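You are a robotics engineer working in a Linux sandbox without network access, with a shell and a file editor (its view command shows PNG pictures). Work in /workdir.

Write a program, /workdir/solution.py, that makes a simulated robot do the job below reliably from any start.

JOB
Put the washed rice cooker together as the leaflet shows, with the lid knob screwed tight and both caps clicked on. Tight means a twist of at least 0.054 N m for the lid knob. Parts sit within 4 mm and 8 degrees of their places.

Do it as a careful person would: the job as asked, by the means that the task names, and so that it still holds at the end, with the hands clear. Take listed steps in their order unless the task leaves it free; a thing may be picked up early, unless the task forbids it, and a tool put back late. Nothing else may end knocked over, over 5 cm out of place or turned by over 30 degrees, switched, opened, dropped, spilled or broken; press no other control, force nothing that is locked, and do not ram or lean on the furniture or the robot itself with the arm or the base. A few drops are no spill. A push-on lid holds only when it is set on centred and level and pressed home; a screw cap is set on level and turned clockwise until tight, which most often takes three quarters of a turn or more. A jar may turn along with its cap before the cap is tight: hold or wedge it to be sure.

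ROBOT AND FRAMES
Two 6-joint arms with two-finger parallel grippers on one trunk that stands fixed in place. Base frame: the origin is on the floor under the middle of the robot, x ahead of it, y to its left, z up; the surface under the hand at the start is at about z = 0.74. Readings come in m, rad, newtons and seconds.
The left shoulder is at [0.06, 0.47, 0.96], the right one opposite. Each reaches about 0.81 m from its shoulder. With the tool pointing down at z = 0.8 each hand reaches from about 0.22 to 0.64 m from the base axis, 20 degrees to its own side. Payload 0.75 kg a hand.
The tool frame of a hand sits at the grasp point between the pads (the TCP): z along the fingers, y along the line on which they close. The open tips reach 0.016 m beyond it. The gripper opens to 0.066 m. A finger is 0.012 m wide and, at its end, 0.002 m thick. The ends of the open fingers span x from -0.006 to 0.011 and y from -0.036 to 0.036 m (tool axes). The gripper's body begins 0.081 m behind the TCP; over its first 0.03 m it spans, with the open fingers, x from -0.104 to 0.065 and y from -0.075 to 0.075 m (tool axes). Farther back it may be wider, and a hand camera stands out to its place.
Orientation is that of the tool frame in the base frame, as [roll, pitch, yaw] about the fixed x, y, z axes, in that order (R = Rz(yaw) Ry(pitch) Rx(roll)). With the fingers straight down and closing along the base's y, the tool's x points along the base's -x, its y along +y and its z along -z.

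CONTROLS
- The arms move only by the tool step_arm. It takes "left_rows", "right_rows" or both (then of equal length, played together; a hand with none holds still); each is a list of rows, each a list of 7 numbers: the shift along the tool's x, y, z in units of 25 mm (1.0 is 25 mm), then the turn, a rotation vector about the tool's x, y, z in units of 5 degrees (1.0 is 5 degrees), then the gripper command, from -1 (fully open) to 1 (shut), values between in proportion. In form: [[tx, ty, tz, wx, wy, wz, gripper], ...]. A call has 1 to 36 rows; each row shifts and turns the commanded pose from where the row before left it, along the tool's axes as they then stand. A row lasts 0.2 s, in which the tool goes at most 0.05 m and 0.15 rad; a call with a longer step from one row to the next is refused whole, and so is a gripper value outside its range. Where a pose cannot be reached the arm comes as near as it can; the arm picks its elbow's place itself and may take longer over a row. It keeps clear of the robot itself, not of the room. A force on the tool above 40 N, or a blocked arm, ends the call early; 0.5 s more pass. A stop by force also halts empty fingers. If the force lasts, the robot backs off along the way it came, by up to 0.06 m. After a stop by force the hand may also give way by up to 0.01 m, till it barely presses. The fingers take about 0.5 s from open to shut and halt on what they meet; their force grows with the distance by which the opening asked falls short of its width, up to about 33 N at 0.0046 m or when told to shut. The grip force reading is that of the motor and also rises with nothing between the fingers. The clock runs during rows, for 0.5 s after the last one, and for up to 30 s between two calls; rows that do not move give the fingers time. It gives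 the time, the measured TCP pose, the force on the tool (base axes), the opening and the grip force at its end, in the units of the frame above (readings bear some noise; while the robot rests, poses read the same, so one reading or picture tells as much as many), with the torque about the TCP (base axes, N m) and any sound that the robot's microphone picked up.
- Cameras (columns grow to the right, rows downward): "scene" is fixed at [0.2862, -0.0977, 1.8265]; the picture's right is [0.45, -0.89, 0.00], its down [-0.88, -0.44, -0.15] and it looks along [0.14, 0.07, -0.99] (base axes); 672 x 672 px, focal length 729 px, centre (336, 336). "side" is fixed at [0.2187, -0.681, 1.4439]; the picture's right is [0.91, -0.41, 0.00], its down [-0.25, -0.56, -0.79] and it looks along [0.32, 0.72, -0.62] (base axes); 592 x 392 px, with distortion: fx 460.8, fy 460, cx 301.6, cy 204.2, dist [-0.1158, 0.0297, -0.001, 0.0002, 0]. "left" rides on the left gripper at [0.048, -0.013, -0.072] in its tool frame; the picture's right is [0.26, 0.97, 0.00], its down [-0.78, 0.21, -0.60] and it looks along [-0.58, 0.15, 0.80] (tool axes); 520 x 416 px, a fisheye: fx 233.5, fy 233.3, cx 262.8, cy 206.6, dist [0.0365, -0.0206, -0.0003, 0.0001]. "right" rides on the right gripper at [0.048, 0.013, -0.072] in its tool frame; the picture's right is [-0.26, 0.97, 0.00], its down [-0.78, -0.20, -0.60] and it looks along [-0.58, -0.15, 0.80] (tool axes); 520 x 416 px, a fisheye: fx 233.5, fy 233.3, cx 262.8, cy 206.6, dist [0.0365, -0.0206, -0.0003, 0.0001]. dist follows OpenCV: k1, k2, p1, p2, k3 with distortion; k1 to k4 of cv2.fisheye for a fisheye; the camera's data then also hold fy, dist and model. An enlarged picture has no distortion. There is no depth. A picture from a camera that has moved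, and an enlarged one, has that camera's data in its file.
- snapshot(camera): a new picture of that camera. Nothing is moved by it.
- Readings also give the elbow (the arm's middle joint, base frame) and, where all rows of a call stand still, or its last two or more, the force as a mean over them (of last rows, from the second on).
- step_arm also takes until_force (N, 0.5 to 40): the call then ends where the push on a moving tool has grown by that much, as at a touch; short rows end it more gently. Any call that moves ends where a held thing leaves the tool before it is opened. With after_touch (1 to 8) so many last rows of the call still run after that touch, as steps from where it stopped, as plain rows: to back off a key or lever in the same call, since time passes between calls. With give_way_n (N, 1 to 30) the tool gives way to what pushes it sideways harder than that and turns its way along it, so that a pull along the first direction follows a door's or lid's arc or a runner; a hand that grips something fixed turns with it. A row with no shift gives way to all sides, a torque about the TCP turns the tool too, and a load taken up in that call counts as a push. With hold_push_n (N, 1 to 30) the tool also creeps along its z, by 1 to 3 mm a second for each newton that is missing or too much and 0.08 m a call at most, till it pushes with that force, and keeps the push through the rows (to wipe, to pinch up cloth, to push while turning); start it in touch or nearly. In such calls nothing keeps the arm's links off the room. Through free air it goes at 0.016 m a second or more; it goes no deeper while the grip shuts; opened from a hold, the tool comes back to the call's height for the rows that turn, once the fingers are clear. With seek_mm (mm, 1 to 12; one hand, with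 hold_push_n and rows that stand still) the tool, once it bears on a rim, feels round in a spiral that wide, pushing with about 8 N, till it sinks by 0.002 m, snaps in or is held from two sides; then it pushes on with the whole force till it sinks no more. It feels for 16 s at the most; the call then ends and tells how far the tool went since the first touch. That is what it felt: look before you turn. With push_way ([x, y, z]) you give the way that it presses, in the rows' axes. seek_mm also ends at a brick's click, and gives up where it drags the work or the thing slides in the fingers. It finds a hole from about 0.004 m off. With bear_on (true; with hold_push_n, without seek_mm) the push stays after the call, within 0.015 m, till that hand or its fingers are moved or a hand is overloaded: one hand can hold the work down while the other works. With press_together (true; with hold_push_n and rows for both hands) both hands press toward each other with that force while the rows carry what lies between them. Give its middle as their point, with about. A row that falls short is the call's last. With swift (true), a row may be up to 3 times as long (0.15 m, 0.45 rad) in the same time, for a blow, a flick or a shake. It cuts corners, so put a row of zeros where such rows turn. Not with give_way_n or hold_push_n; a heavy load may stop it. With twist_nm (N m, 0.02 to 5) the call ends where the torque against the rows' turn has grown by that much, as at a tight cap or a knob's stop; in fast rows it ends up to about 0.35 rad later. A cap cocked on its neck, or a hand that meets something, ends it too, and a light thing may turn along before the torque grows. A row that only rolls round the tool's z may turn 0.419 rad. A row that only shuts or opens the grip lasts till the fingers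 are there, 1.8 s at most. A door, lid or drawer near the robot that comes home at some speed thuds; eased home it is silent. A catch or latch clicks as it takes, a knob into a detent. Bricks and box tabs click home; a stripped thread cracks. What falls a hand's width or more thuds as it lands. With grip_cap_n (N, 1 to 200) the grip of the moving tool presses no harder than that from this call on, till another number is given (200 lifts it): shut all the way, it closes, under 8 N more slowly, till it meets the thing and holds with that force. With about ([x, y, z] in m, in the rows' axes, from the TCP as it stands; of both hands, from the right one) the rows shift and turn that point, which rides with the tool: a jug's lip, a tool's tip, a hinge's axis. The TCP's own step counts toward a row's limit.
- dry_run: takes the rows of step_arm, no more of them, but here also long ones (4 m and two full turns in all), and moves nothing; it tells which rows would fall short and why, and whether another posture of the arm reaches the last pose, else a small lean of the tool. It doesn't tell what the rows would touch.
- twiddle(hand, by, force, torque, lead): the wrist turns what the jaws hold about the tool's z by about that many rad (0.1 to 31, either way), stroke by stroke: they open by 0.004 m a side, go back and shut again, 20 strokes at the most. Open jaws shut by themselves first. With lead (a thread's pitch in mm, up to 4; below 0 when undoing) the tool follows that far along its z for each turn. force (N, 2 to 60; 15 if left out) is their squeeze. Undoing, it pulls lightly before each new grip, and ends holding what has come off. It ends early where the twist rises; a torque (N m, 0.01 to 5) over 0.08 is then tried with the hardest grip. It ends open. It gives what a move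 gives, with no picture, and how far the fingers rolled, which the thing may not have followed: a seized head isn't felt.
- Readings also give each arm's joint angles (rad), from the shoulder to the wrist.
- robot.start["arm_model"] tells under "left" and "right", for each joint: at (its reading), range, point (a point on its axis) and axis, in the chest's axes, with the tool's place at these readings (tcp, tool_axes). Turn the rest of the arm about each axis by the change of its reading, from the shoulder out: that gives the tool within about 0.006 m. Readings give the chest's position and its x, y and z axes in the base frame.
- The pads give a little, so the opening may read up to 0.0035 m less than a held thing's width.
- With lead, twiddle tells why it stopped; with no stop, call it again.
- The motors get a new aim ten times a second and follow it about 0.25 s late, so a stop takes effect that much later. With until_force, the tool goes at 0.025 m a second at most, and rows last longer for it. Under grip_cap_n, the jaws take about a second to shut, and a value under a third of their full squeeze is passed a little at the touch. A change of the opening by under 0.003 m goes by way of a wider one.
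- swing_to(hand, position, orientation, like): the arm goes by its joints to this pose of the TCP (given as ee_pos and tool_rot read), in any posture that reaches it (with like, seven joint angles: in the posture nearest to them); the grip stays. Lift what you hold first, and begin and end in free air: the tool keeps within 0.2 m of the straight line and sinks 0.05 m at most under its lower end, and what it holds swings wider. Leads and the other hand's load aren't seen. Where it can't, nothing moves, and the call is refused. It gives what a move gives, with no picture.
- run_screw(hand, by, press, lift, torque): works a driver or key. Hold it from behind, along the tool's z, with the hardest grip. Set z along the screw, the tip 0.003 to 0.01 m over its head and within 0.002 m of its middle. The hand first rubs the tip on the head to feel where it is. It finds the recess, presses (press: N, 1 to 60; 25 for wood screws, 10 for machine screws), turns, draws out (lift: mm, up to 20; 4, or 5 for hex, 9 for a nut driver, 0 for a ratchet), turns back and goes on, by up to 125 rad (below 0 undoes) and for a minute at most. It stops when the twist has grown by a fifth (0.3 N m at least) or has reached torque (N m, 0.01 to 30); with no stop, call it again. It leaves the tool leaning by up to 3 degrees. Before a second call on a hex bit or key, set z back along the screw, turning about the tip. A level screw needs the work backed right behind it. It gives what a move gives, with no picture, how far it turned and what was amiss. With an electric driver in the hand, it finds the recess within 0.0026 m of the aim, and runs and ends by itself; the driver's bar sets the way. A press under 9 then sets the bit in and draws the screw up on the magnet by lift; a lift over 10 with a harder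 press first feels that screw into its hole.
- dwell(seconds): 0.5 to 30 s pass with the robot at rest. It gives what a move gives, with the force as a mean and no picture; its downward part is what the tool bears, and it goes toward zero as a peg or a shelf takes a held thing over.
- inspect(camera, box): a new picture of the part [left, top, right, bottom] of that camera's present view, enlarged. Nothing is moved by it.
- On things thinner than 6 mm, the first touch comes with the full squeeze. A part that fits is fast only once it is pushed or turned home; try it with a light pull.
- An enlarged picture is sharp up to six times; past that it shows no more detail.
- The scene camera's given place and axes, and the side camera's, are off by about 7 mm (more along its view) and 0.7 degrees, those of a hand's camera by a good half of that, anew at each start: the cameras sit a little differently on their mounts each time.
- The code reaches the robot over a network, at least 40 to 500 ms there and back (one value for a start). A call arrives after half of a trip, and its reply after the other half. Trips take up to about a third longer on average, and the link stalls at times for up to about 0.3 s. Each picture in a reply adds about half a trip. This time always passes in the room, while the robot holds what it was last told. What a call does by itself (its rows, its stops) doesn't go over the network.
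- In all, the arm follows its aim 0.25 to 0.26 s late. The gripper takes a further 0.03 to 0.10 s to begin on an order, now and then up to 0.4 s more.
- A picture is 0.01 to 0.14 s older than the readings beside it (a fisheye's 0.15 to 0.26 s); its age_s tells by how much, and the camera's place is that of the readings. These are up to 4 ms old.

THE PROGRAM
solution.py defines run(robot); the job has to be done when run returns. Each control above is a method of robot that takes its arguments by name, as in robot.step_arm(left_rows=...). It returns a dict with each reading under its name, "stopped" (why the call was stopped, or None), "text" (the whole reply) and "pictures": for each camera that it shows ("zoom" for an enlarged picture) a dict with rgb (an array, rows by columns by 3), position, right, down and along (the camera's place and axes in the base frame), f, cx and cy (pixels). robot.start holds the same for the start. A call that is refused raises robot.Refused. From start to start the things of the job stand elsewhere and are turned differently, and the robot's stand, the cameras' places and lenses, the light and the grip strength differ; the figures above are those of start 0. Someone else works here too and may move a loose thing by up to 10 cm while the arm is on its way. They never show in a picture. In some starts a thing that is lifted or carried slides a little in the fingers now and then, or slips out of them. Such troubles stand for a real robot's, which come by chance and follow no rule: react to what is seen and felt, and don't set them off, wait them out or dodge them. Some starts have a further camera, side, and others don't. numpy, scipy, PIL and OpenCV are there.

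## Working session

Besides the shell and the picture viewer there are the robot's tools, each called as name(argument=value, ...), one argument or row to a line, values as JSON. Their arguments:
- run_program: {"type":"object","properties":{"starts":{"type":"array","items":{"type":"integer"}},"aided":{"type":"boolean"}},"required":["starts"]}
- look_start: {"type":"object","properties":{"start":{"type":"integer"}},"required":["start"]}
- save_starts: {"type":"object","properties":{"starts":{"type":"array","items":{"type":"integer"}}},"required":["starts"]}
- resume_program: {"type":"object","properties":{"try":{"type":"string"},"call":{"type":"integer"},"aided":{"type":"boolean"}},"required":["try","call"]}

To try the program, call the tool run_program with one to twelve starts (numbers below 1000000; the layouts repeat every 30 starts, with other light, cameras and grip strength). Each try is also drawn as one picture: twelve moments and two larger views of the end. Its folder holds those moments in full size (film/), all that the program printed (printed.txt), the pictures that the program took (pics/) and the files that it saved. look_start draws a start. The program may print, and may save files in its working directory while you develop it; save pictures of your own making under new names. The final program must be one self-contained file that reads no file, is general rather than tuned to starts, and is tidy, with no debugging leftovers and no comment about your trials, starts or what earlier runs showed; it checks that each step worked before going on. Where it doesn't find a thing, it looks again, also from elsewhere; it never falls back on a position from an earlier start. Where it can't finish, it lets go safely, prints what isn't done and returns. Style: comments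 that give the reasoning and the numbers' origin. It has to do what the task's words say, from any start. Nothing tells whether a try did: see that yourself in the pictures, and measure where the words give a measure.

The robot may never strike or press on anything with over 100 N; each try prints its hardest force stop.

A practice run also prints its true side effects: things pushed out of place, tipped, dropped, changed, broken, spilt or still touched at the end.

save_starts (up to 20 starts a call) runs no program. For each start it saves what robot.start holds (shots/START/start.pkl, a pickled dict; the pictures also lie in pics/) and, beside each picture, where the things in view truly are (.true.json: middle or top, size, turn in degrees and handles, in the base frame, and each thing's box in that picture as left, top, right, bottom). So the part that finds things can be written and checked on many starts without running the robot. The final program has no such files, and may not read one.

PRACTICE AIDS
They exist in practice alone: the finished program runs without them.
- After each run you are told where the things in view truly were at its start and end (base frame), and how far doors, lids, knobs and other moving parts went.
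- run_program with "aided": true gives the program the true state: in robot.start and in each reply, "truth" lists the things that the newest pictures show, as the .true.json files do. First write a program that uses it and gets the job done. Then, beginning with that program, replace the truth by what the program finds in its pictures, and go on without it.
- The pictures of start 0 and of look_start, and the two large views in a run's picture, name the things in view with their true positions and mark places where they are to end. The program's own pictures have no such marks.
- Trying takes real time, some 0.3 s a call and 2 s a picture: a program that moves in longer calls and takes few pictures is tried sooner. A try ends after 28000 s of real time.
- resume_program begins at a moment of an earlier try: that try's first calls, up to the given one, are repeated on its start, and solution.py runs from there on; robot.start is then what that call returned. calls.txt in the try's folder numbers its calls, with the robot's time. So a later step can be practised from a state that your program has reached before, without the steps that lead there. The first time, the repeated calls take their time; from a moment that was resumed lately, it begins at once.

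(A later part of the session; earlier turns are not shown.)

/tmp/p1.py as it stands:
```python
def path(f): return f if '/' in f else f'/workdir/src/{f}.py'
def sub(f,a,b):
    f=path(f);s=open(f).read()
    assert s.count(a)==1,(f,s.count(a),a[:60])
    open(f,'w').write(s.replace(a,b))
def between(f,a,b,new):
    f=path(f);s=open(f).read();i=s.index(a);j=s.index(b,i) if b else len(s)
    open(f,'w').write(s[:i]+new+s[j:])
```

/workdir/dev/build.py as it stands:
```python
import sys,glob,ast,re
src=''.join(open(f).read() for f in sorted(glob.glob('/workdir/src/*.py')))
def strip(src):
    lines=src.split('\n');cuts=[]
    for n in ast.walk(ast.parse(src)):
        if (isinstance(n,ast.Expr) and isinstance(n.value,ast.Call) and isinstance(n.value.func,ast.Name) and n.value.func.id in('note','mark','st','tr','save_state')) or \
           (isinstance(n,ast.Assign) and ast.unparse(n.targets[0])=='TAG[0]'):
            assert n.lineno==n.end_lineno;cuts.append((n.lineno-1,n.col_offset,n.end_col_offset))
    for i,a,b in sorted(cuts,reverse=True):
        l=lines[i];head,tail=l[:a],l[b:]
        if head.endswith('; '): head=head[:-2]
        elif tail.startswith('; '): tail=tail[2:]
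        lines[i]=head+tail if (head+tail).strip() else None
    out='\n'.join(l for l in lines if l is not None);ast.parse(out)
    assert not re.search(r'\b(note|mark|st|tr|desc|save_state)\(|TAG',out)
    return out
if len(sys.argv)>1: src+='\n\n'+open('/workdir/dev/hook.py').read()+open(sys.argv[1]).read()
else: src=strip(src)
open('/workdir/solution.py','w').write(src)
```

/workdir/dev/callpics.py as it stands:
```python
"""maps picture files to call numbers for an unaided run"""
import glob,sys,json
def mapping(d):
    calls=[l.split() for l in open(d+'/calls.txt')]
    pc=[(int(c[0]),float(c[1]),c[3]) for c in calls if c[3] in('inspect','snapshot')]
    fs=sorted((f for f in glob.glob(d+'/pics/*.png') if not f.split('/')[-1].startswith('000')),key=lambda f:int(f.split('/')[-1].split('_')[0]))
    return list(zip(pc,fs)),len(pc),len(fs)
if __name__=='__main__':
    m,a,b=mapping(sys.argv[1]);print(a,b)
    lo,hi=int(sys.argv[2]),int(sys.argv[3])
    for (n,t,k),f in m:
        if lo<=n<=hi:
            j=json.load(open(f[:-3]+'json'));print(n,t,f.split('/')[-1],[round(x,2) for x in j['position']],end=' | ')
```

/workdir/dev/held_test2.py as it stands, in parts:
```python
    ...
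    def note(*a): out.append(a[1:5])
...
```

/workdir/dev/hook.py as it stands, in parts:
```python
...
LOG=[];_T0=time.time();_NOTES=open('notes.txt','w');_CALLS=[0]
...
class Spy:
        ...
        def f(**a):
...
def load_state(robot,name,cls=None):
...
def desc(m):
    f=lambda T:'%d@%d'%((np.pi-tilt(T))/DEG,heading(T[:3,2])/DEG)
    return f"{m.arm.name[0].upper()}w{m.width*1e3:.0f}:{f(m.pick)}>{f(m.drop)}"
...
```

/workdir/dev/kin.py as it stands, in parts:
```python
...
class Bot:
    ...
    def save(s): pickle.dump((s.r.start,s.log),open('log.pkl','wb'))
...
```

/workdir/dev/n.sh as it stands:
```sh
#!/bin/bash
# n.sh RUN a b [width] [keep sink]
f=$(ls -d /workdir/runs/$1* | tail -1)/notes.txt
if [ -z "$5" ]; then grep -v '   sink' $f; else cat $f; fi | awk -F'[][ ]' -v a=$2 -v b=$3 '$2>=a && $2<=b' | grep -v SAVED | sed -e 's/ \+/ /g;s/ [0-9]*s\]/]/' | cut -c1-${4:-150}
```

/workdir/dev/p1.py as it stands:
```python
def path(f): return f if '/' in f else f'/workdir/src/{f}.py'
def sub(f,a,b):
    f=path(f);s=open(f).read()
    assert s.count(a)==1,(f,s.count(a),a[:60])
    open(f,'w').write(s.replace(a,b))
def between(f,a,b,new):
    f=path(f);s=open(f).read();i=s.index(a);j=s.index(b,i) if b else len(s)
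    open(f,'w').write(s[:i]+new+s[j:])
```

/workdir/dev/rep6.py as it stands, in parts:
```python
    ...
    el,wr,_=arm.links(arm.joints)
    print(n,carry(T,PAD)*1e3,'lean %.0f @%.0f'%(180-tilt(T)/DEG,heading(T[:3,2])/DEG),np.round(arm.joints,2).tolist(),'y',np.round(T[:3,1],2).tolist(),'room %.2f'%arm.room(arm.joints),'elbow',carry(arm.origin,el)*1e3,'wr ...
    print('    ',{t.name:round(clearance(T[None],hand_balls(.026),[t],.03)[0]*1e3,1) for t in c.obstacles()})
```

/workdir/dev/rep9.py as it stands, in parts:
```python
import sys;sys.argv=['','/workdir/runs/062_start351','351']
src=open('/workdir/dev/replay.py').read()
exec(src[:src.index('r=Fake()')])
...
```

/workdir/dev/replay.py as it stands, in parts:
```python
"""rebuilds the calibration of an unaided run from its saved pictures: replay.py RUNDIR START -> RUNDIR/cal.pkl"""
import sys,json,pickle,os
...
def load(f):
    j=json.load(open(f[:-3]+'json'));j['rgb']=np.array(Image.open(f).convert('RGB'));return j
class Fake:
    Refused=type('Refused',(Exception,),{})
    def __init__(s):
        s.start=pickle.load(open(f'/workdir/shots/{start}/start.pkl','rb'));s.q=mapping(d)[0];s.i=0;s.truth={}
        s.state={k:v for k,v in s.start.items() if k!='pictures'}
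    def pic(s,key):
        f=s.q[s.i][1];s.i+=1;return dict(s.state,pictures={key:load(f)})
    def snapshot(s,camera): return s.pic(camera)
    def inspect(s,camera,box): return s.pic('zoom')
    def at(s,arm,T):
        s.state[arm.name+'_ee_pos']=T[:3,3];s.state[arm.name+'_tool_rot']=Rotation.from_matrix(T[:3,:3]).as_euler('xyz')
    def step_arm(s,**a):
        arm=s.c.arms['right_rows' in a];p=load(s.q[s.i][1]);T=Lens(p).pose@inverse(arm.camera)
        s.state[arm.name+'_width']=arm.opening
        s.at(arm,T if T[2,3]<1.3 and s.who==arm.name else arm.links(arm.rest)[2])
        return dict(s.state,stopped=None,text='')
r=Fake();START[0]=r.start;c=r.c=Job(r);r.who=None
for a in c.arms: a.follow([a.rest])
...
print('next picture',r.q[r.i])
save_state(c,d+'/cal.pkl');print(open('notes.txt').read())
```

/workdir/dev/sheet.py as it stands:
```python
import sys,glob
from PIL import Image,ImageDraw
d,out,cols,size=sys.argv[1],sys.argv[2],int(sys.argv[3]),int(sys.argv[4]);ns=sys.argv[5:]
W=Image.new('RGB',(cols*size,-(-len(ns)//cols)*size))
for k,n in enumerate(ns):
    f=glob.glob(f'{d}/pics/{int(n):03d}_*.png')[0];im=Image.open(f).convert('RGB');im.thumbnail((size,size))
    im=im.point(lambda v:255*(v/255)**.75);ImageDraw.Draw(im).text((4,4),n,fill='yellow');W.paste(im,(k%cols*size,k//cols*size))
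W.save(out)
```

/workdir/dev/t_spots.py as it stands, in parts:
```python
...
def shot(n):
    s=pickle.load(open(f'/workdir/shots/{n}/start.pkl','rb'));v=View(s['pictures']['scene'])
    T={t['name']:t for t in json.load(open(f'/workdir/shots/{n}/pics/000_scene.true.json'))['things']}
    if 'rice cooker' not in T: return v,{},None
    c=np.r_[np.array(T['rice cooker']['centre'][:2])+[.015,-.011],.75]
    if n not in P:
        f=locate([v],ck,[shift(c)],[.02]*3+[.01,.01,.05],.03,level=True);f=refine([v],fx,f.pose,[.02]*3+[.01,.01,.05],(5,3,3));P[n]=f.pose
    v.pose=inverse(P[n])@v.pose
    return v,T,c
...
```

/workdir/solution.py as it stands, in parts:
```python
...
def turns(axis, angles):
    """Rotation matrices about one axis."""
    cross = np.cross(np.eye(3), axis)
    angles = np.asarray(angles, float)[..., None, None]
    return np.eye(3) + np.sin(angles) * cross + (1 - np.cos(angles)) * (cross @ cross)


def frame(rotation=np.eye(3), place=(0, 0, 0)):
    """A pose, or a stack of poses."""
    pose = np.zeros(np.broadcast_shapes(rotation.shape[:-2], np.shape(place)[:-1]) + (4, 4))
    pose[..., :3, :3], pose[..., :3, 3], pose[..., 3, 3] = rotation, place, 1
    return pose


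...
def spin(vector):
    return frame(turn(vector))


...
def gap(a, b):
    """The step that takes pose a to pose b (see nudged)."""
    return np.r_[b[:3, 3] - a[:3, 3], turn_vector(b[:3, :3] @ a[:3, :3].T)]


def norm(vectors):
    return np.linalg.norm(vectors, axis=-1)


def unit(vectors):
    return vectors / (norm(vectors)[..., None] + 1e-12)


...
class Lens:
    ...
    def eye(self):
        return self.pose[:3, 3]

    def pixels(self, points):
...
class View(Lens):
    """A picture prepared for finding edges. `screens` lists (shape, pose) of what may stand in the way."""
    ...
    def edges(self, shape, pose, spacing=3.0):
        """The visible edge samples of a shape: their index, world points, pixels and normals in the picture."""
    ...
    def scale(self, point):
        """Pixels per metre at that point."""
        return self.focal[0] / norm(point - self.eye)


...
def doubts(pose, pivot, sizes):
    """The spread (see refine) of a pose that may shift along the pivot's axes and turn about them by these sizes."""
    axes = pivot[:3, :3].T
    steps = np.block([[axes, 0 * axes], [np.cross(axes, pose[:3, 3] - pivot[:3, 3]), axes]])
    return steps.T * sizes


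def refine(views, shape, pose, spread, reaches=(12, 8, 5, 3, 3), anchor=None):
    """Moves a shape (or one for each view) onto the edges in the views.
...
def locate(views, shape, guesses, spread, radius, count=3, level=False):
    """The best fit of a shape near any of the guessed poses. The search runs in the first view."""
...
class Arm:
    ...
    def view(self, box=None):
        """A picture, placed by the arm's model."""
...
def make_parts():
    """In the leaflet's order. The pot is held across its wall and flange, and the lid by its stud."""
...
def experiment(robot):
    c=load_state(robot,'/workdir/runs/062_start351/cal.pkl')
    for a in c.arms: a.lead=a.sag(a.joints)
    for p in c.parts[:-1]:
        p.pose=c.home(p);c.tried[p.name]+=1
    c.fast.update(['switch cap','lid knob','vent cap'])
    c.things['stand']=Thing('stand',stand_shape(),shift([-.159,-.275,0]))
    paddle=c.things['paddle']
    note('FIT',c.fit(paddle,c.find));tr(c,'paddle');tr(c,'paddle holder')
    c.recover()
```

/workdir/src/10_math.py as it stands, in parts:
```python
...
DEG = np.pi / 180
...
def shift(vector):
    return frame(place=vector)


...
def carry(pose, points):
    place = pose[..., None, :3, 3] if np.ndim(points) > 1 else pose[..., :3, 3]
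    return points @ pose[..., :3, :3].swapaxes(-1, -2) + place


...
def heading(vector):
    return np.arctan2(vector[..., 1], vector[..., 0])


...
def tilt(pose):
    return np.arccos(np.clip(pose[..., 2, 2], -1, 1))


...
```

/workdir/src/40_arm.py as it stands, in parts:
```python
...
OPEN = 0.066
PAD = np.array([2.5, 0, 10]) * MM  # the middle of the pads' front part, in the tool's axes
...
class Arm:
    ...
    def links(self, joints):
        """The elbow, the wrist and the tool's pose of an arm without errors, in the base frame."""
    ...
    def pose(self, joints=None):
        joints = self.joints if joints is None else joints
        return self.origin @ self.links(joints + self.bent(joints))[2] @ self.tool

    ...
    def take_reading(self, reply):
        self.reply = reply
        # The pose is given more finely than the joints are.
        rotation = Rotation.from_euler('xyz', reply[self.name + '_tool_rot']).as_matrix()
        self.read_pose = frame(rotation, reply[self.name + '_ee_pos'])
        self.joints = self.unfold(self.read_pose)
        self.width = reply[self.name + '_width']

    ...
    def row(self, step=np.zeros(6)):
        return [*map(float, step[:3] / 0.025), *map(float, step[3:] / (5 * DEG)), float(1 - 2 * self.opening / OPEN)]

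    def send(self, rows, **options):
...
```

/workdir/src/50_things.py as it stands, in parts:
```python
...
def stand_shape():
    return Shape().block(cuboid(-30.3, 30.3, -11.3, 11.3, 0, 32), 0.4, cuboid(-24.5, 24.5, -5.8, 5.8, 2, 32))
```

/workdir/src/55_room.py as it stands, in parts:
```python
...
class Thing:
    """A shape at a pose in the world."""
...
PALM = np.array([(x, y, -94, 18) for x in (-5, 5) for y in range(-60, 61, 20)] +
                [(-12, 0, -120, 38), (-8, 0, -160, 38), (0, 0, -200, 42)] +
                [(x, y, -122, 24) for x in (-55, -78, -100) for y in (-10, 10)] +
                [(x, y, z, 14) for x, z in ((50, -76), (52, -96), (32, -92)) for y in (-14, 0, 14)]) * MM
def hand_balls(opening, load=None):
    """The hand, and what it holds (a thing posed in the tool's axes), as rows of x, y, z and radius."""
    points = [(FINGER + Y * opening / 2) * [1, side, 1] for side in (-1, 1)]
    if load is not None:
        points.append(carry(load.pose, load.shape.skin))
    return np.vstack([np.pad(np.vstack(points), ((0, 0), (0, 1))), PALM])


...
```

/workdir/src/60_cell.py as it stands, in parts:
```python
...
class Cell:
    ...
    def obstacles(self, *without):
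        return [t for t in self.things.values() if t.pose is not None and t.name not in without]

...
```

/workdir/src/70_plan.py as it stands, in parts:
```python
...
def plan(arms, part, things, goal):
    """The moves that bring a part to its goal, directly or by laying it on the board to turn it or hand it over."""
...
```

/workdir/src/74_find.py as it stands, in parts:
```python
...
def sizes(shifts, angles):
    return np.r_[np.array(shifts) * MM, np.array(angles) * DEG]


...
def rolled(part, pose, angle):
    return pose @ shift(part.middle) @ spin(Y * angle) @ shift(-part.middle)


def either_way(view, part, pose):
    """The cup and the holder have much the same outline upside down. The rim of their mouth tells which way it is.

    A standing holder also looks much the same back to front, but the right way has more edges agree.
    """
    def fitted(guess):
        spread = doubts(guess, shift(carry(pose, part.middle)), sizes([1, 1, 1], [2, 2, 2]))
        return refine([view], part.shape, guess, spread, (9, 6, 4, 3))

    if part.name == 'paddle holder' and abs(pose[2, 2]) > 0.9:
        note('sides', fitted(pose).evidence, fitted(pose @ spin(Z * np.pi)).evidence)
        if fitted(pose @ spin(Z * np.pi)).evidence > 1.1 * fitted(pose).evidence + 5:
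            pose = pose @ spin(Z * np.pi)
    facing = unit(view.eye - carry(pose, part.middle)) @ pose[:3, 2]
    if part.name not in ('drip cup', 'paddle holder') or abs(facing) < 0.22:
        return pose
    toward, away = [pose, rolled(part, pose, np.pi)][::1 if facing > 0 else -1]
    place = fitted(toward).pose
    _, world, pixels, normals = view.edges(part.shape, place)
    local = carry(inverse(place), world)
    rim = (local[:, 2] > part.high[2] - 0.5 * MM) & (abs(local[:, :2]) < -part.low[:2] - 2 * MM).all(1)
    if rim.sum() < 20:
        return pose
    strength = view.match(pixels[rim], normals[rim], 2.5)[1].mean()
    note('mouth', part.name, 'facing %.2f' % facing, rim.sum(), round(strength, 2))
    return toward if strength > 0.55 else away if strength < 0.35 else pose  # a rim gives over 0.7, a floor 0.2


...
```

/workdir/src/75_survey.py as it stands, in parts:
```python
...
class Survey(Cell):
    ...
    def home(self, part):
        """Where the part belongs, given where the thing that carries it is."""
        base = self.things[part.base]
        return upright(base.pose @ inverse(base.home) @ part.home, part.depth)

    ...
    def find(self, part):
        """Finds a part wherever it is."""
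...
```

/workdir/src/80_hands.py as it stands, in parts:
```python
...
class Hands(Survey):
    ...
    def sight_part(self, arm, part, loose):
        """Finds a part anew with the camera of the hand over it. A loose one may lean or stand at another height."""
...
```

```bash
cd /workdir; dev/n.sh 065 0 400 170 | head -150
```

```text
[1] cooker 0.58 [ -3.5 -1.2 -0. -0. -0. -79.1]
[2] check paddle holder 0.38 [ -0.3 -0.8 -0. 1.3 -0.5 -33.1]
[4] search paddle [-154. -276. 87.] 0.3
[5] search paddle [ 12. -86. 87.] 0.22
[6] search paddle [-159. -275. 74.5] 0.31
[7] search paddle [-106. -275. 40.] 0.38
[8] search paddle [-212. -275. 40.] 0.36
[9] search paddle [-36. -82. 87.] 0.19
[10] search paddle [ -16. -126. 87.] 0.2
[10] ===== paddle Rw19:75@89>75@83
[13] look paddle 0.46 396 [ 1.1 5.4 -2.2 24.8 6.6 9.6]
[19] pick miss [-0.9 -0.3 -1. 17.9 3.5 11. ]
[20] shut pad [-156.1 -276. 92.4] w 18.2 gf 33 F [2.7 0.2 0.8] M [-6. -7. 2.]
[21] lifted pad [-155.7 -276.5 144.8] w 18.2 gf 33 F [ 6.4 1.5 -4.4] M [15. 2. 7.]
[30] held 0.46 186 0.47 184 [ 0.2 -0.4 -1.1 4. 5.9 -8.8]
[30] base paddle holder 0.64 242 [ 2.5 3.3 -0.4 34.2 11. 12.4]
[30] room [-0. 0. 0.] free 30.0 elbow 0.54
[36] peck 0 [0. 0.] hover [ 0.5 -1. -41.7 -6.4 -1.1 2.2]
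[41] peck 1 [-0.8 -0.9] hover [ 0.3 0.1 -44.1 1. -5.7 -6.2]
[47] peck 2 [ 1.1 -0.1] hover [ 0. -0.2 -45.7 -3. -2. 3.3]
[57] held 0.43 179 0.45 185 [-0. -0.5 -0.3 1. 1.8 -6. ]
[57] base paddle holder 0.62 246 [ 2.7 3.3 -0.7 36.8 8.1 16.1]
[57] room [-0. 0. 0.] free 30.0 elbow 0.53
[66] peck 0 [0. 0.] hover [ 0.1 0.3 -39.7 -0.2 2. -4.5]
[83] peck 3 [-0.7 1.7] hover [ -0.2 -0.3 -44.8 -3.9 5.3 0.1]
[95] peck 4 [-0.5 -2.7] hover [ -0.1 -0.6 -44.8 0.2 -5.8 -6.6]
[110] held 0.44 183 0.46 181 [ 0.1 -0.5 0.1 4.4 -1.3 -4.5]
[110] base paddle holder 0.61 238 [ 3. 3.6 -0.4 45.5 3.2 25.8]
[110] room [-0. 0. -0.] free 30.0 elbow 0.53
[113] peck 0 [0. 0.] hover [ -0.9 0. -41.8 -2.7 14.6 14.3]
[123] >> None right hand out of reach, approached as far as the arm can: row 1 (row 1: joint 2 at its end (1 is at the shoulder); short by 0.008 m and 0.0 rad)
[123] TROUBLE the arm fell short
[128] peck 0 [0. 0.] hover [ 0.3 0.5 -33. 6. 3. 5.5]
[139] peck 1 [-0.7 -0.9] hover [ -0.1 0.5 -32.1 8. 7.3 5.9]
[149] peck 2 [ 1.1 -0. ] hover [ 0.1 -0. -33.2 7.9 5.1 9.5]
[162] peck 0 [0. 0.] hover [ -0.6 -0.1 -33.9 5.7 10.6 3.7]
[177] peck 3 [-0.8 1.6] hover [ -0.4 0. -32.5 9.9 3.3 9.5]
[183] peck 4 [-0.2 -2.8] hover [ 0.2 -0.3 -33.1 5.1 5.3 6.2]
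[197] cooker 0.63 [ -3.4 -1.2 -0. -0. -0. -78.9]
[198] green 1.0
[200] search paddle [-156. -278. 87.] 0.3
[201] search paddle [-32. -80. 87.] 0.18
[202] search paddle [-159. -275. 74.5] 0.33
[203] search paddle [-106. -275. 40.] 0.32
[204] search paddle [-212. -275. 40.] 0.34
[205] search paddle [ 16. -86. 87.] 0.18
[206] search paddle [ -18. -126. 87.] 0.19
[206] ===== paddle Rw20:74@89>75@83
[208] look paddle 0.32 248 [ 1.5 4. 0.3 1.2 -5.8 -10.4]
[212] pick miss [ 0.2 0.1 -1. 7.7 -2. 7.3]
[213] shut pad [-159.4 -277.1 129.4] w 19.8 gf 33 F [-3.6 -0.5 1.4] M [-4. -1. -1.]
[214] lifted pad [-160.7 -277.6 179.6] w 19.8 gf 33 F [-1.1 -0.2 -4.8] M [8. 2. 3.]
[224] held 0.38 142 0.38 142 [ 0.4 -0.1 0.3 -8.7 3.7 3.6]
[224] base paddle holder 0.43 135 [ 3.3 -0.7 0.4 -94.3 -27.6 19.7]
[224] room [ 0. 0. -0.] free 30.0 elbow 0.50
[226] peck 0 [0. 0.] hover [ -0.4 0.5 -43. -3.2 6.1 6.6]
[236] peck 1 [-0.4 -1.1] hover [ 1.1 1. -35.9 -2.1 -6.7 6.4]
[245] peck 2 [1.1 0.4] hover [ 0.2 -0.2 -38.4 -1.1 0.6 0.3]
[257] held 0.37 138 0.37 138 [ -1.1 0.1 -5.1 -13.3 -39.4 3.6]
[257] base paddle holder 0.35 109 [ 3.3 -0.9 0.4 -100.5 -35.8 26.6]
[257] room [ 0. 0. -0.] free 30.0 elbow 0.48
[261] peck 0 [0. 0.] hover [ 1.6 0.5 -36. 5.7 -3.4 3.5]
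[270] peck 3 [-1.3 1.3] hover [-0.4 0.1 -6.7 -3.6 3.5 -3.4]
[274] held 0.36 128 0.39 128 [ -2. -1. 0.6 32.5 -16.9 -4.4]
[274] left [-1.5 3.5 -2.3]
[286] peck 0 [0. 0.] hover [ 0.4 0.1 0.3 5.9 -23.2 -22.2]
[286] shoved [ 0.4 0.1 0.3 5.9 -23.2 -22.2]
[291] open pad [ -8.1 -105.6 186.4] w 35.6 gf 0 F [-4.1 -1.9 0.1] M [ 8. -2. 1.]
[294] green 0.0
[294] paddle 0.39 [-0.7 2.1 0. 49. -0.2 42.5]
[294] FIT True
[294] truth paddle rice padd [604. 1. 876.] y-94.0 t3; rice cook [599. 115. 802.] y-95.0 t0;
[294] truth paddle holder paddle ho [605. 6. 821.] y-93.0 t2; rice cook [599. 115. 802.] y-95.0 t0;
[294] end
```

```bash
cd /workdir; cat runs/062_start359/printed.txt; wc -l runs/062_start359/calls.txt; python3 dev/callpics.py runs/062_start359 560 900 | tr '|' '\n' | cut -c1-60 | paste - - - | head -40
```

```text
paddle holder: stopped in row 3 (right hand): the force on the tool passed its limit at 40 N (the readings are from after the stop); the commanded pose is now the measured one.
paddle holder: something is in the way.
The rice cooker is put together.
745 runs/062_start359/calls.txt
171 171	562 930.3 614_zoom.png [0.42, -0.26, 2.12] 	 563 930.6 615_zoom.png [0.42, -0.26, 2.12] 
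 564 930.9 616_zoom.png [0.42, -0.26, 2.12] 	 566 934.6 618_zoom.png [0.43, -0.29, 0.92] 	 577 951.5 629_zoom.png [0.42, -0.26, 2.12] 
 578 951.8 630_scene.png [0.42, -0.26, 2.12] 	 579 952.1 631_zoom.png [0.42, -0.26, 2.12] 	 581 962.2 633_zoom.png [0.43, -0.26, 0.86] 
 583 965.7 635_zoom.png [0.46, -0.36, 0.9] 	 591 978.6 643_zoom.png [0.42, -0.26, 2.12] 	 592 979.0 644_scene.png [0.42, -0.26, 2.12] 
 593 979.2 645_zoom.png [0.42, -0.26, 2.12] 	 595 989.4 647_zoom.png [0.43, -0.26, 0.86] 	 597 996.6 649_zoom.png [0.46, -0.43, 0.84] 
 608 1015.9 660_zoom.png [0.53, -0.16, 0.96] 	 609 1016.1 661_right.png [0.53, -0.16, 0.96] 	 623 1033.5 676_zoom.png [0.53, -0.15, 0.92] 
 624 1033.7 677_right.png [0.53, -0.15, 0.92] 	 627 1038.9 680_zoom.png [0.53, -0.16, 0.96] 	 629 1043.5 682_zoom.png [0.42, -0.26, 2.12] 
 630 1043.8 683_zoom.png [0.42, -0.26, 2.12] 	 632 1046.8 685_zoom.png [0.29, -0.27, 0.95] 	 633 1046.9 686_right.png [0.29, -0.27, 0.95] 
 643 1062.3 696_zoom.png [0.45, -0.09, 1.02] 	 644 1062.5 697_right.png [0.45, -0.09, 1.02] 	 663 1085.7 717_zoom.png [0.45, -0.09, 0.97] 
 664 1085.9 718_right.png [0.45, -0.09, 0.97] 	 679 1107.5 733_zoom.png [0.42, -0.26, 2.12] 	 681 1110.5 735_zoom.png [0.31, -0.32, 1.08] 
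 683 1113.3 737_zoom.png [0.42, -0.26, 2.12] 	 684 1113.7 738_zoom.png [0.42, -0.26, 2.12] 	 685 1113.9 739_zoom.png [0.42, -0.26, 2.12] 
 686 1114.3 740_zoom.png [0.42, -0.26, 2.12] 	 687 1114.5 741_zoom.png [0.42, -0.26, 2.12] 	 688 1114.8 742_zoom.png [0.42, -0.26, 2.12] 
 689 1115.0 743_zoom.png [0.42, -0.26, 2.12] 	 690 1115.1 744_zoom.png [0.42, -0.26, 2.12] 	 691 1115.4 745_zoom.png [0.42, -0.26, 2.12] 
 693 1118.4 747_zoom.png [0.32, -0.32, 1.07] 	 695 1121.2 749_zoom.png [0.42, -0.26, 2.12] 	 696 1121.5 750_zoom.png [0.42, -0.26, 2.12] 
 698 1124.5 752_zoom.png [0.32, -0.31, 1.07] 	 700 1128.3 754_zoom.png [0.44, -0.1, 1.0] 	 701 1128.4 755_right.png [0.44, -0.1, 1.0] 
 714 1146.0 769_zoom.png [0.44, -0.09, 1.01] 	 715 1146.2 770_right.png [0.44, -0.09, 1.01] 	 728 1162.5 783_zoom.png [0.44, -0.09, 0.96] 
 729 1162.7 784_right.png [0.44, -0.09, 0.96] 	 745 1184.7 800_zoom.png [0.42, -0.26, 2.12] 	 
```

save_starts(
  starts=[359],
)

```text
shots/359: start.pkl, pics/000_scene.true.json, pics/000_right.true.json, pics/000_left.true.json, pics/000_side.true.json
```

```bash
cd /workdir; python3 dev/sheet.py runs/062_start359 v/a359.png 3 520 616 618 630 631 633 635 645 647 649; sed -n '565,600p' runs/062_start359/calls.txt | paste - - - -; python3 -c "
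import json
j=json.load(open('shots/359/pics/000_scene.true.json'))
for t in (j if isinstance(j,list) else j.get('things',j)):
    if any(k in t['name'] for k in ('holder','flask','cooker','paddle','packet')): print(t['name'],t['centre'],t['yaw'],t['tilt'],t['size'])"
```

```text
565 934.5 s step_arm	566 934.6 s inspect	567 936.8 s step_arm	568 938.1 s step_arm
569 939.5 s step_arm	570 940.7 s step_arm	571 941.9 s step_arm	572 943.1 s step_arm
573 944.6 s step_arm	574 945.6 s step_arm	575 948.0 s step_arm	576 951.4 s step_arm
577 951.5 s inspect	578 951.8 s snapshot	579 952.1 s inspect	580 962.1 s step_arm
581 962.2 s inspect	582 965.6 s step_arm	583 965.7 s inspect	584 967.4 s step_arm
585 968.8 s step_arm	586 970.2 s step_arm	587 971.8 s step_arm	588 972.8 s step_arm
589 975.0 s step_arm	590 978.5 s step_arm	591 978.6 s inspect	592 979.0 s snapshot
593 979.2 s inspect	594 989.3 s step_arm	595 989.4 s inspect	596 996.5 s step_arm
597 996.6 s inspect	598 998.4 s step_arm	599 999.8 s step_arm	600 1001.0 s step_arm
cooker lid [0.572, -0.216, 0.769] 129.0 0 [0.134, 0.134, 0.038]
paddle holder [0.434, -0.324, 0.765] 100.0 22 [0.028, 0.056, 0.042]
rice paddle [0.356, -0.272, 0.824] -90.0 1 [0.009, 0.046, 0.145]
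rice cooker [0.501, 0.015, 0.802] -90.0 0 [0.212, 0.19, 0.105]
mirin flask [0.391, -0.405, 0.756] -94.0 0 [0.108, 0.033, 0.033]
tamari flask [0.316, -0.405, 0.756] -87.0 0 [0.108, 0.033, 0.033]
starch packet [0.471, -0.403, 0.758] -85.0 0 [0.075, 0.045, 0.036]
```

View /workdir/v/a359.png

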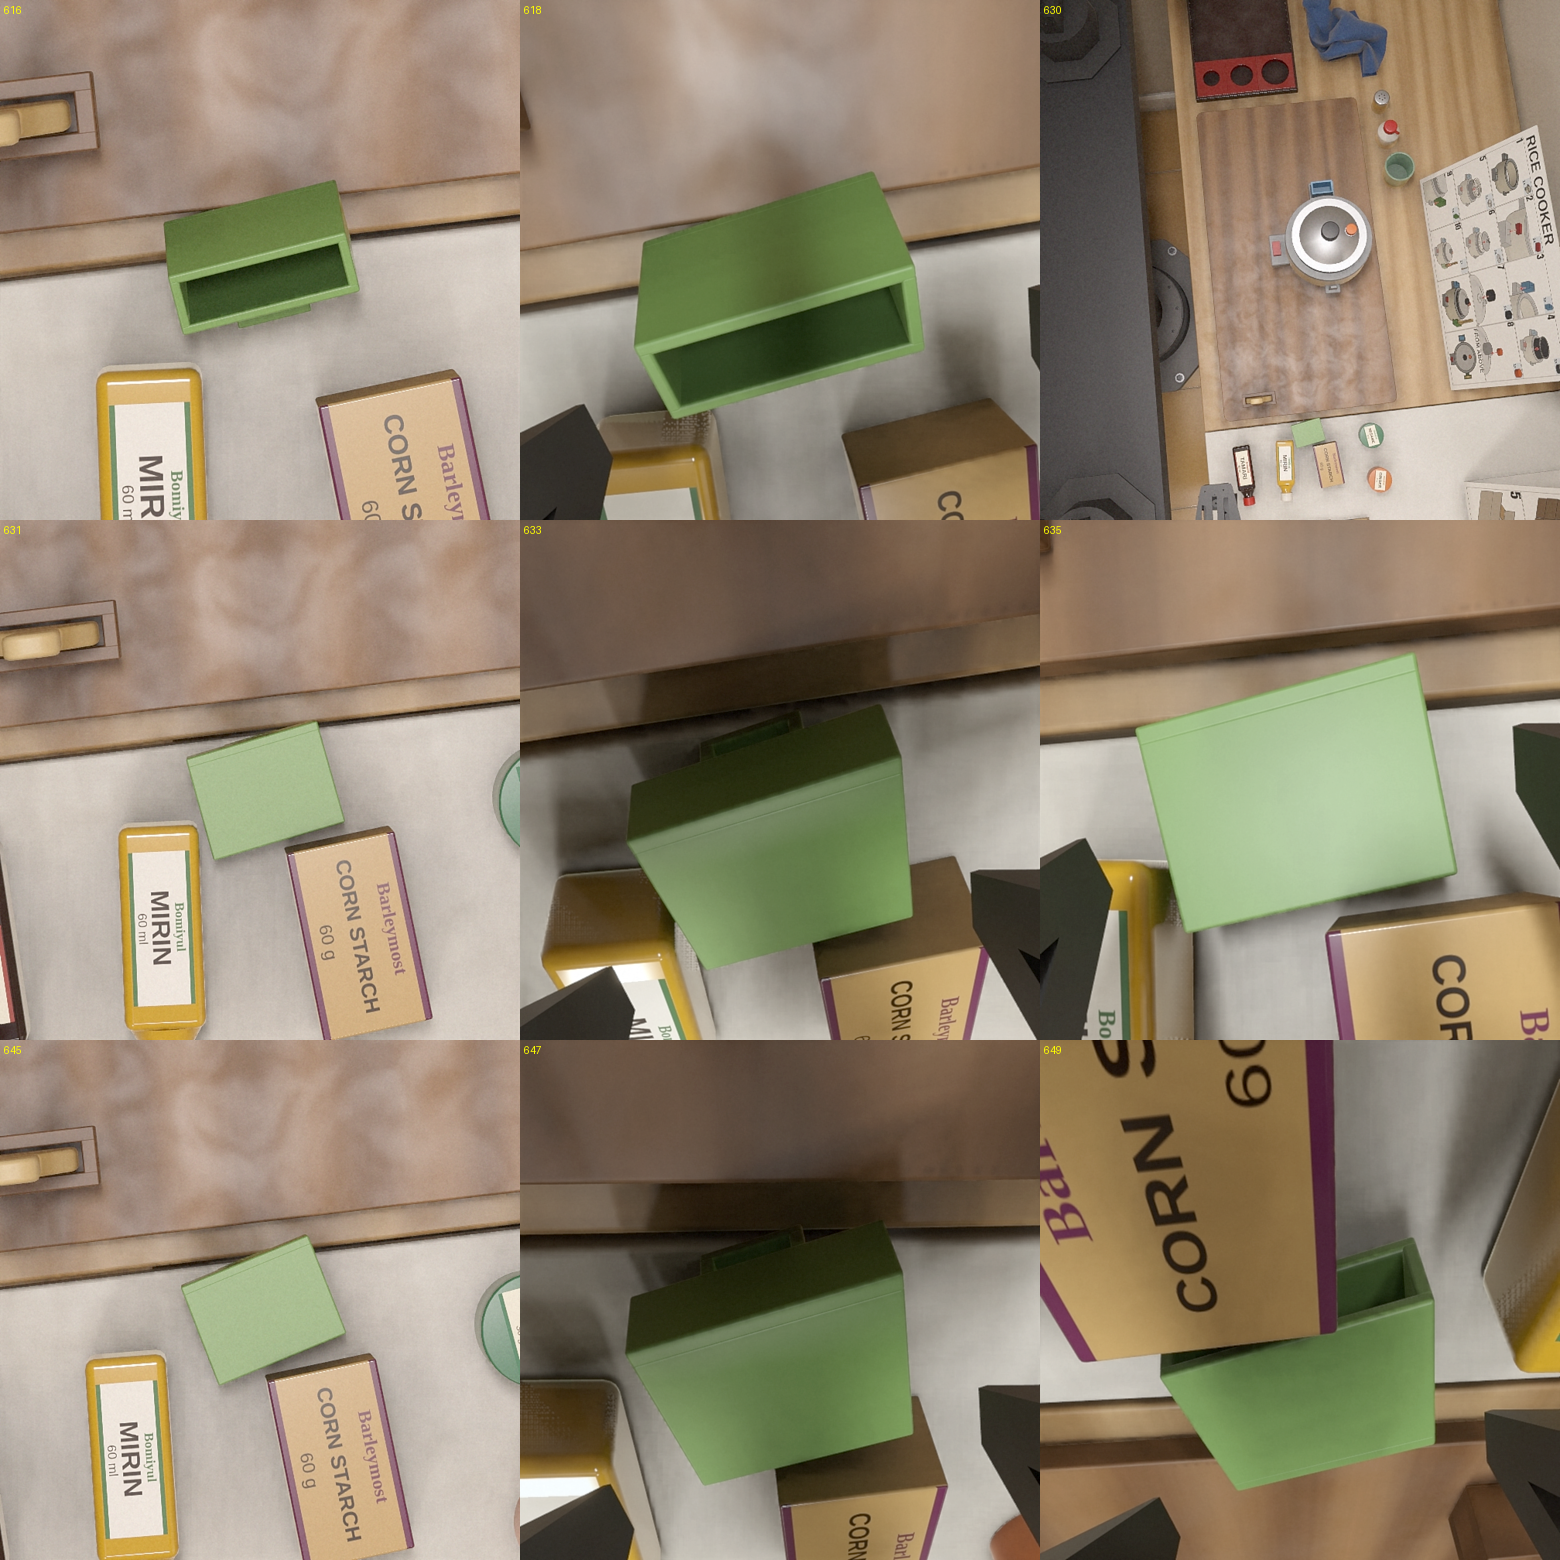

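```bash
cd /workdir; python3 dev/replay.py runs/062_start359 359 | grep -E "True|next|fingers|look" | cut -c1-120; cat > dev/rep10.py <<'E'
import sys;sys.argv=['','/workdir/runs/062_start359','359']
src=open('/workdir/dev/replay.py').read()
exec(src[:src.index('r=Fake()')])
r=Fake();c=r.c=load_state(r,d+'/cal.pkl');r.who=None
def seek(n): r.i=[k for k,(_,f) in enumerate(r.q) if os.path.basename(f).startswith('%03d_'%n)][0]
for a in c.arms: r.at(a,a.links(a.rest)[2]);a.take_reading(r.state)
h=c.things['paddle holder']
print([os.path.basename(f) for (n,t,k),f in r.q if 40<=n<=75])
whole=[k for k,((n,t,kk),f) in enumerate(r.q) if n>38 and f.endswith('scene.png')][0]
seek(616);zoom=r.i
class Q(list): pass
r.q=[r.q[whole]]+[r.q[zoom]]*20+r.q;r.i=0
c.find(h);note('found',h.centre*1e3,tilt(h.pose)/DEG,h.pose[:3,:3].round(2).tolist())
r.q=r.q[21:]
for p in c.parts[:7]: p.pose=c.home(p)
c.things['stand']=Thing('stand',stand_shape(),shift([-.16,-.276,0]));c.things['paddle'].pose=shift([-.16,-.276,.002])
mv=plan(c.arms,h,c.obstacles(h.name),c.home(h));note([(desc(m),m.cost,carry(m.grasp,PAD)*1e3) for m in mv])
arm=c.arms[1];seek(618);r.who=arm.name;arm.opening=OPEN;arm.send([arm.row()]);T=arm.pose()
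note('hand',carry(T,PAD)*1e3,'lean %.0f @%.0f'%(180-tilt(T)/DEG,heading(T[:3,2])/DEG),T[:3,1].round(2).tolist())
c.sight_part(arm,h,loose=True);note('seen',h.centre*1e3,tilt(h.pose)/DEG,h.pose[:3,:3].round(2).tolist())
tool=h.pose@mv[0].grasp;note('tool',carry(tool,PAD)*1e3,'palm',carry(tool,PALM[:,:3])[:,2].min()*1e3, 'fingers',carry(tool,hand_balls(OPEN)[:,:3]).min(0)*1e3)
print(open('notes.txt').read())
ims=[]
for e in LOG:
    if e['kind']=='view' and e.get('marks'):
        im=e['rgb'].copy()
        for k,mk in enumerate(e.get('marks',[])):
            for x,y in mk.round().astype(int): cv2.circle(im,(int(x),int(y)),1,[(0,255,255),(255,0,255)][k%2],-1)
        ims.append(cv2.resize(im,(640,640)))
Image.fromarray(np.hstack(ims)).save('/workdir/v/b359.png')
E
python3 dev/rep10.py | cut -c1-220
```

```text
True
next picture ((46, 87.7, 'snapshot'), '/workdir/runs/062_start359/pics/059_scene.png')
[0 6s] left fingers 0.8326039977728652 [ -1.8   5.6   4.2 -11.8  -3.8  -2.7]
[0 7s] left look [ 0.8  0.2  1.5  0.   0.8 -0. ] 0.52 [ 17.2  -1.   -7.6  53.9 -17.4 -22.1]
[0 8s] left look [ 0.3  0.9  0.7  0.8  1.6 -1.5] 0.54 [ -4.6  -0.6  -0.2  11.8  11.9 -11.1]
[0 9s] left look [ 1.2  0.8  0.8 -0.7  1.5 -1.2] 0.52 [-1.9 -2.1 -2.2 -3.3 -2.1 -3.9]
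[0 9s] left look [0.6 0.7 0.8 0.4 1.4 2.9] 0.55 [ 0.8  1.2 -0.   0.5 -1.5 -0. ]
[0 10s] left look [ 0.4  0.3  1.7  1.   0.9 -1.9] 0.53 [ 0.3  0.2  0.4  0.8  0.3 -0.2]
[0 11s] right fingers 0.7418224754576508 [-9.5 -2.1 -1.5  0.1 -8.9  4.4]
[0 11s] right look [ 0.8  0.3  1.4  0.   0.9 -0. ] 0.5 [ 5.7 -4.4  5.7 38.1 23.3 13.4]
[0 12s] right look [ 1.3  0.9  0.7 -0.8  1.6  1.9] 0.47 [ -2.1  -3.9  -2.7 -17.6  21.4  -3.6]
[0 13s] right look [ 0.3  0.9  0.8  0.8  1.5 -1.2] 0.46 [-0.4 -1.2 -2.1 -0.8  1.   2. ]
[0 14s] right look [ 1.2  0.3  1.7 -1.   0.8  1.9] 0.46 [-0.3 -1.   0.4 -0.4  0.7 -2.6]
[0 14s] right look [ 0.4  0.4  1.6  0.9  0.9 -1.8] 0.47 [-0.7 -0.2 -0.3 -2.6  0.3 -0. ]
['051_right.png', '052_zoom.png', '055_right.png', '056_zoom.png', '059_scene.png', '060_zoom.png', '061_scene.png', '062_zoom.png', '063_scene.png', '064_zoom.png', '065_scene.png', '066_zoom.png', '067_scene.png', '068
[0 7s] search paddle holder [ -82.  -324.    25.2] 0.52
[0 7s] sides 132.6464415620595 86.37031550052913
[0 7s] mouth paddle holder facing 0.92 106 0.9
[0 7s] found [ -81.5 -328.1   16.1] 21.261223058597686 [[-0.99, 0.15, -0.02], [-0.13, -0.92, -0.36], [-0.07, -0.36, 0.93]]
[0 7s] [('Rw56:7@62>15@90', np.float64(0.9105957576021174), array([ 0., -1., 32.]))]
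[0 7s] hand [ -82.1 -329.4   77.2] lean 9 @54 [0.99, 0.12, 0.11]
[0 7s] look paddle holder 0.63 374 [-1.7 -1.2 -3.1 -2.2 22.6 -0.4]
[0 7s] sides 154.90043298533223 79.1268379825078
[0 8s] mouth paddle holder facing 0.85 107 0.88
[0 8s] seen [ -82.8 -329.2   13. ] 21.094793409890595 [[-0.99, 0.14, -0.0], [-0.13, -0.92, -0.36], [-0.05, -0.36, 0.93]]
[0 8s] tool [ -83.5 -328.5   25.1] palm 114.69332227160633 fingers [-152.  -445.2   16.9]
```

View /workdir/v/b359.png

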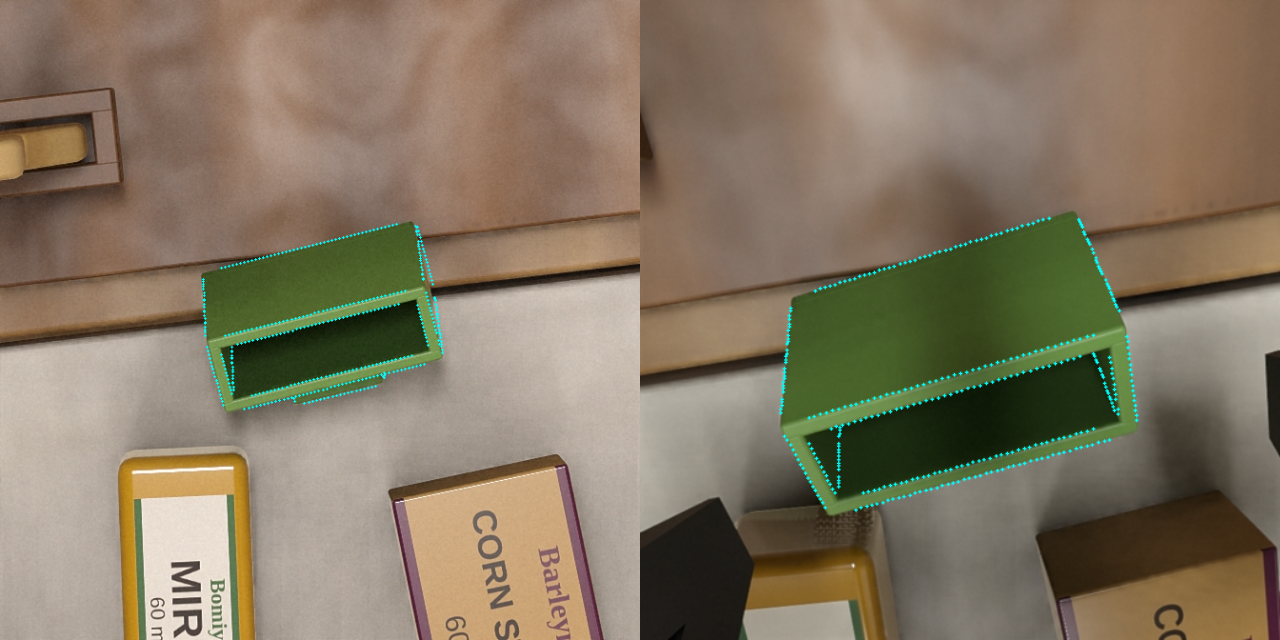

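```bash
cd /workdir; python3 - <<'E'
exec(open('/workdir/dev/p1.py').read())
s=open('/workdir/src/74_find.py').read()
a=s.index('def either_way');b=s.index('    _, world, pixels, normals = view.edges(part.shape, place)')
s=s[:a]+'''def either_way(view, part, pose):
    """The cup and the holder have much the same outline upside down. The rim of their mouth tells which way it is.

    Standing on the board, the holder also looks much the same back to front, but fewer of its edges agree then.
    """
    middle = carry(pose, part.middle)

    def fitted(guess):
        spread = doubts(guess, shift(middle), sizes([1, 1, 1], [2, 2, 2]))
        return refine([view], part.shape, guess, spread, (9, 6, 4, 3))

    if part.name == 'paddle holder' and abs(pose[2, 2]) > 0.9 and middle[2] < part.radius:
        turned = pose @ spin(Z * np.pi)
        pose = turned if fitted(turned).evidence > 1.1 * fitted(pose).evidence + 5 else pose
    facing = unit(view.eye - middle) @ pose[:3, 2]
    if part.name not in ('drip cup', 'paddle holder') or abs(facing) < 0.22:
        return pose
    toward, away = [pose, rolled(part, pose, np.pi)][::1 if facing > 0 else -1]
    place = fitted(toward).pose
'''+s[b:]
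open('/workdir/src/74_find.py','w').write(s)
E
cat > dev/t_flip.py <<'E'
import sys;sys.argv=['','/workdir/runs/062_start351','351']
src=open('/workdir/dev/replay.py').read()
exec(src[:src.index('class Fake')])
h=make_parts()[7];print(h.radius)
for run in sorted(glob.glob('/workdir/runs/05[17]_*')+glob.glob('/workdir/runs/062_*')):
    n=int(run.split('start')[1])%30;j=json.load(open(f'/workdir/shots/{n}/pics/000_scene.true.json'))
    T={t['name']:t for t in (j if isinstance(j,list) else j.get('things',j))};t=T['paddle holder']
    if t['tilt']>3: continue
    P=frame(turns(Z,(t['yaw']+90)*DEG));P[:3,3]=np.array(t['centre'])-P[:3,:3]@h.middle
    for (k,_,_),f in mapping(run)[0]:
        if not(38<k<90 and f.endswith('zoom.png')): continue
        v=View(load(f))
        if v.eye[2]>1.3 and norm(v.pixels(np.array(t['centre']))-v.size/2)<.2*v.size[0] and v.scale(P[:3,3])>2000:
            v.pose=shift(-Z*.75)@v.pose;Q=shift(-Z*.75)@P
            Q=locate([v],h.shape,[Q],sizes([3,3,.6],[1,1,6]),.03,level=True)
            ev=[refine([v],h.shape,g,doubts(g,shift(carry(g,h.middle)),sizes([1,1,1],[2,2,2])),(9,6,4,3)).evidence for g in (Q.pose,Q.pose@spin(Z*np.pi))]
            print(run[-3:],round(Q.score,2),np.round(ev),[abs(gap(Q.pose,either_way(v,h,g))[3:]).max()<.1 for g in (Q.pose,Q.pose@spin(Z*np.pi))]);break
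E
python3 dev/t_flip.py | sed 's/np\.//g' | paste - -; python3 dev/build.py; awk 'length>120' solution.py; python3 -m pyflakes solution.py 2>/dev/null | head
```

```text
0.03769615364994153	330 0.73 [184. 159.] [True_, True_]
331 0.45 [93. 77.] [True_, True_]	332 0.56 [157. 115.] [True_, True_]
333 0.62 [148.  98.] [True_, True_]	334 0.66 [160. 113.] [True_, True_]
335 0.61 [108.  79.] [True_, True_]	336 0.61 [182. 126.] [True_, True_]
337 0.43 [99. 88.] [True_, False_]	338 0.62 [157. 108.] [True_, True_]
340 0.71 [186. 131.] [True_, True_]	342 0.54 [140.  86.] [True_, True_]
343 0.64 [190. 127.] [True_, True_]	344 0.62 [193. 126.] [True_, True_]
345 0.64 [194. 123.] [True_, True_]	346 0.59 [123.  87.] [True_, True_]
347 0.7 [180. 145.] [True_, True_]	348 0.66 [145. 102.] [True_, True_]
349 0.58 [134.  93.] [True_, True_]	350 0.62 [164.  96.] [True_, True_]
351 0.54 [149.  86.] [True_, True_]	352 0.69 [178. 141.] [True_, True_]
353 0.53 [133.  84.] [True_, True_]	354 0.66 [198. 131.] [True_, True_]
355 0.52 [141.  81.] [True_, True_]	356 0.55 [164.  94.] [True_, True_]
357 0.6 [131.  91.] [True_, True_]	358 0.73 [189. 131.] [True_, True_]
```

```bash
cd /workdir; cp solution.py bak/solution_066.py; rm -rf bak/src_066; cp -r src bak/src_066
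```

```text
(no output)
```

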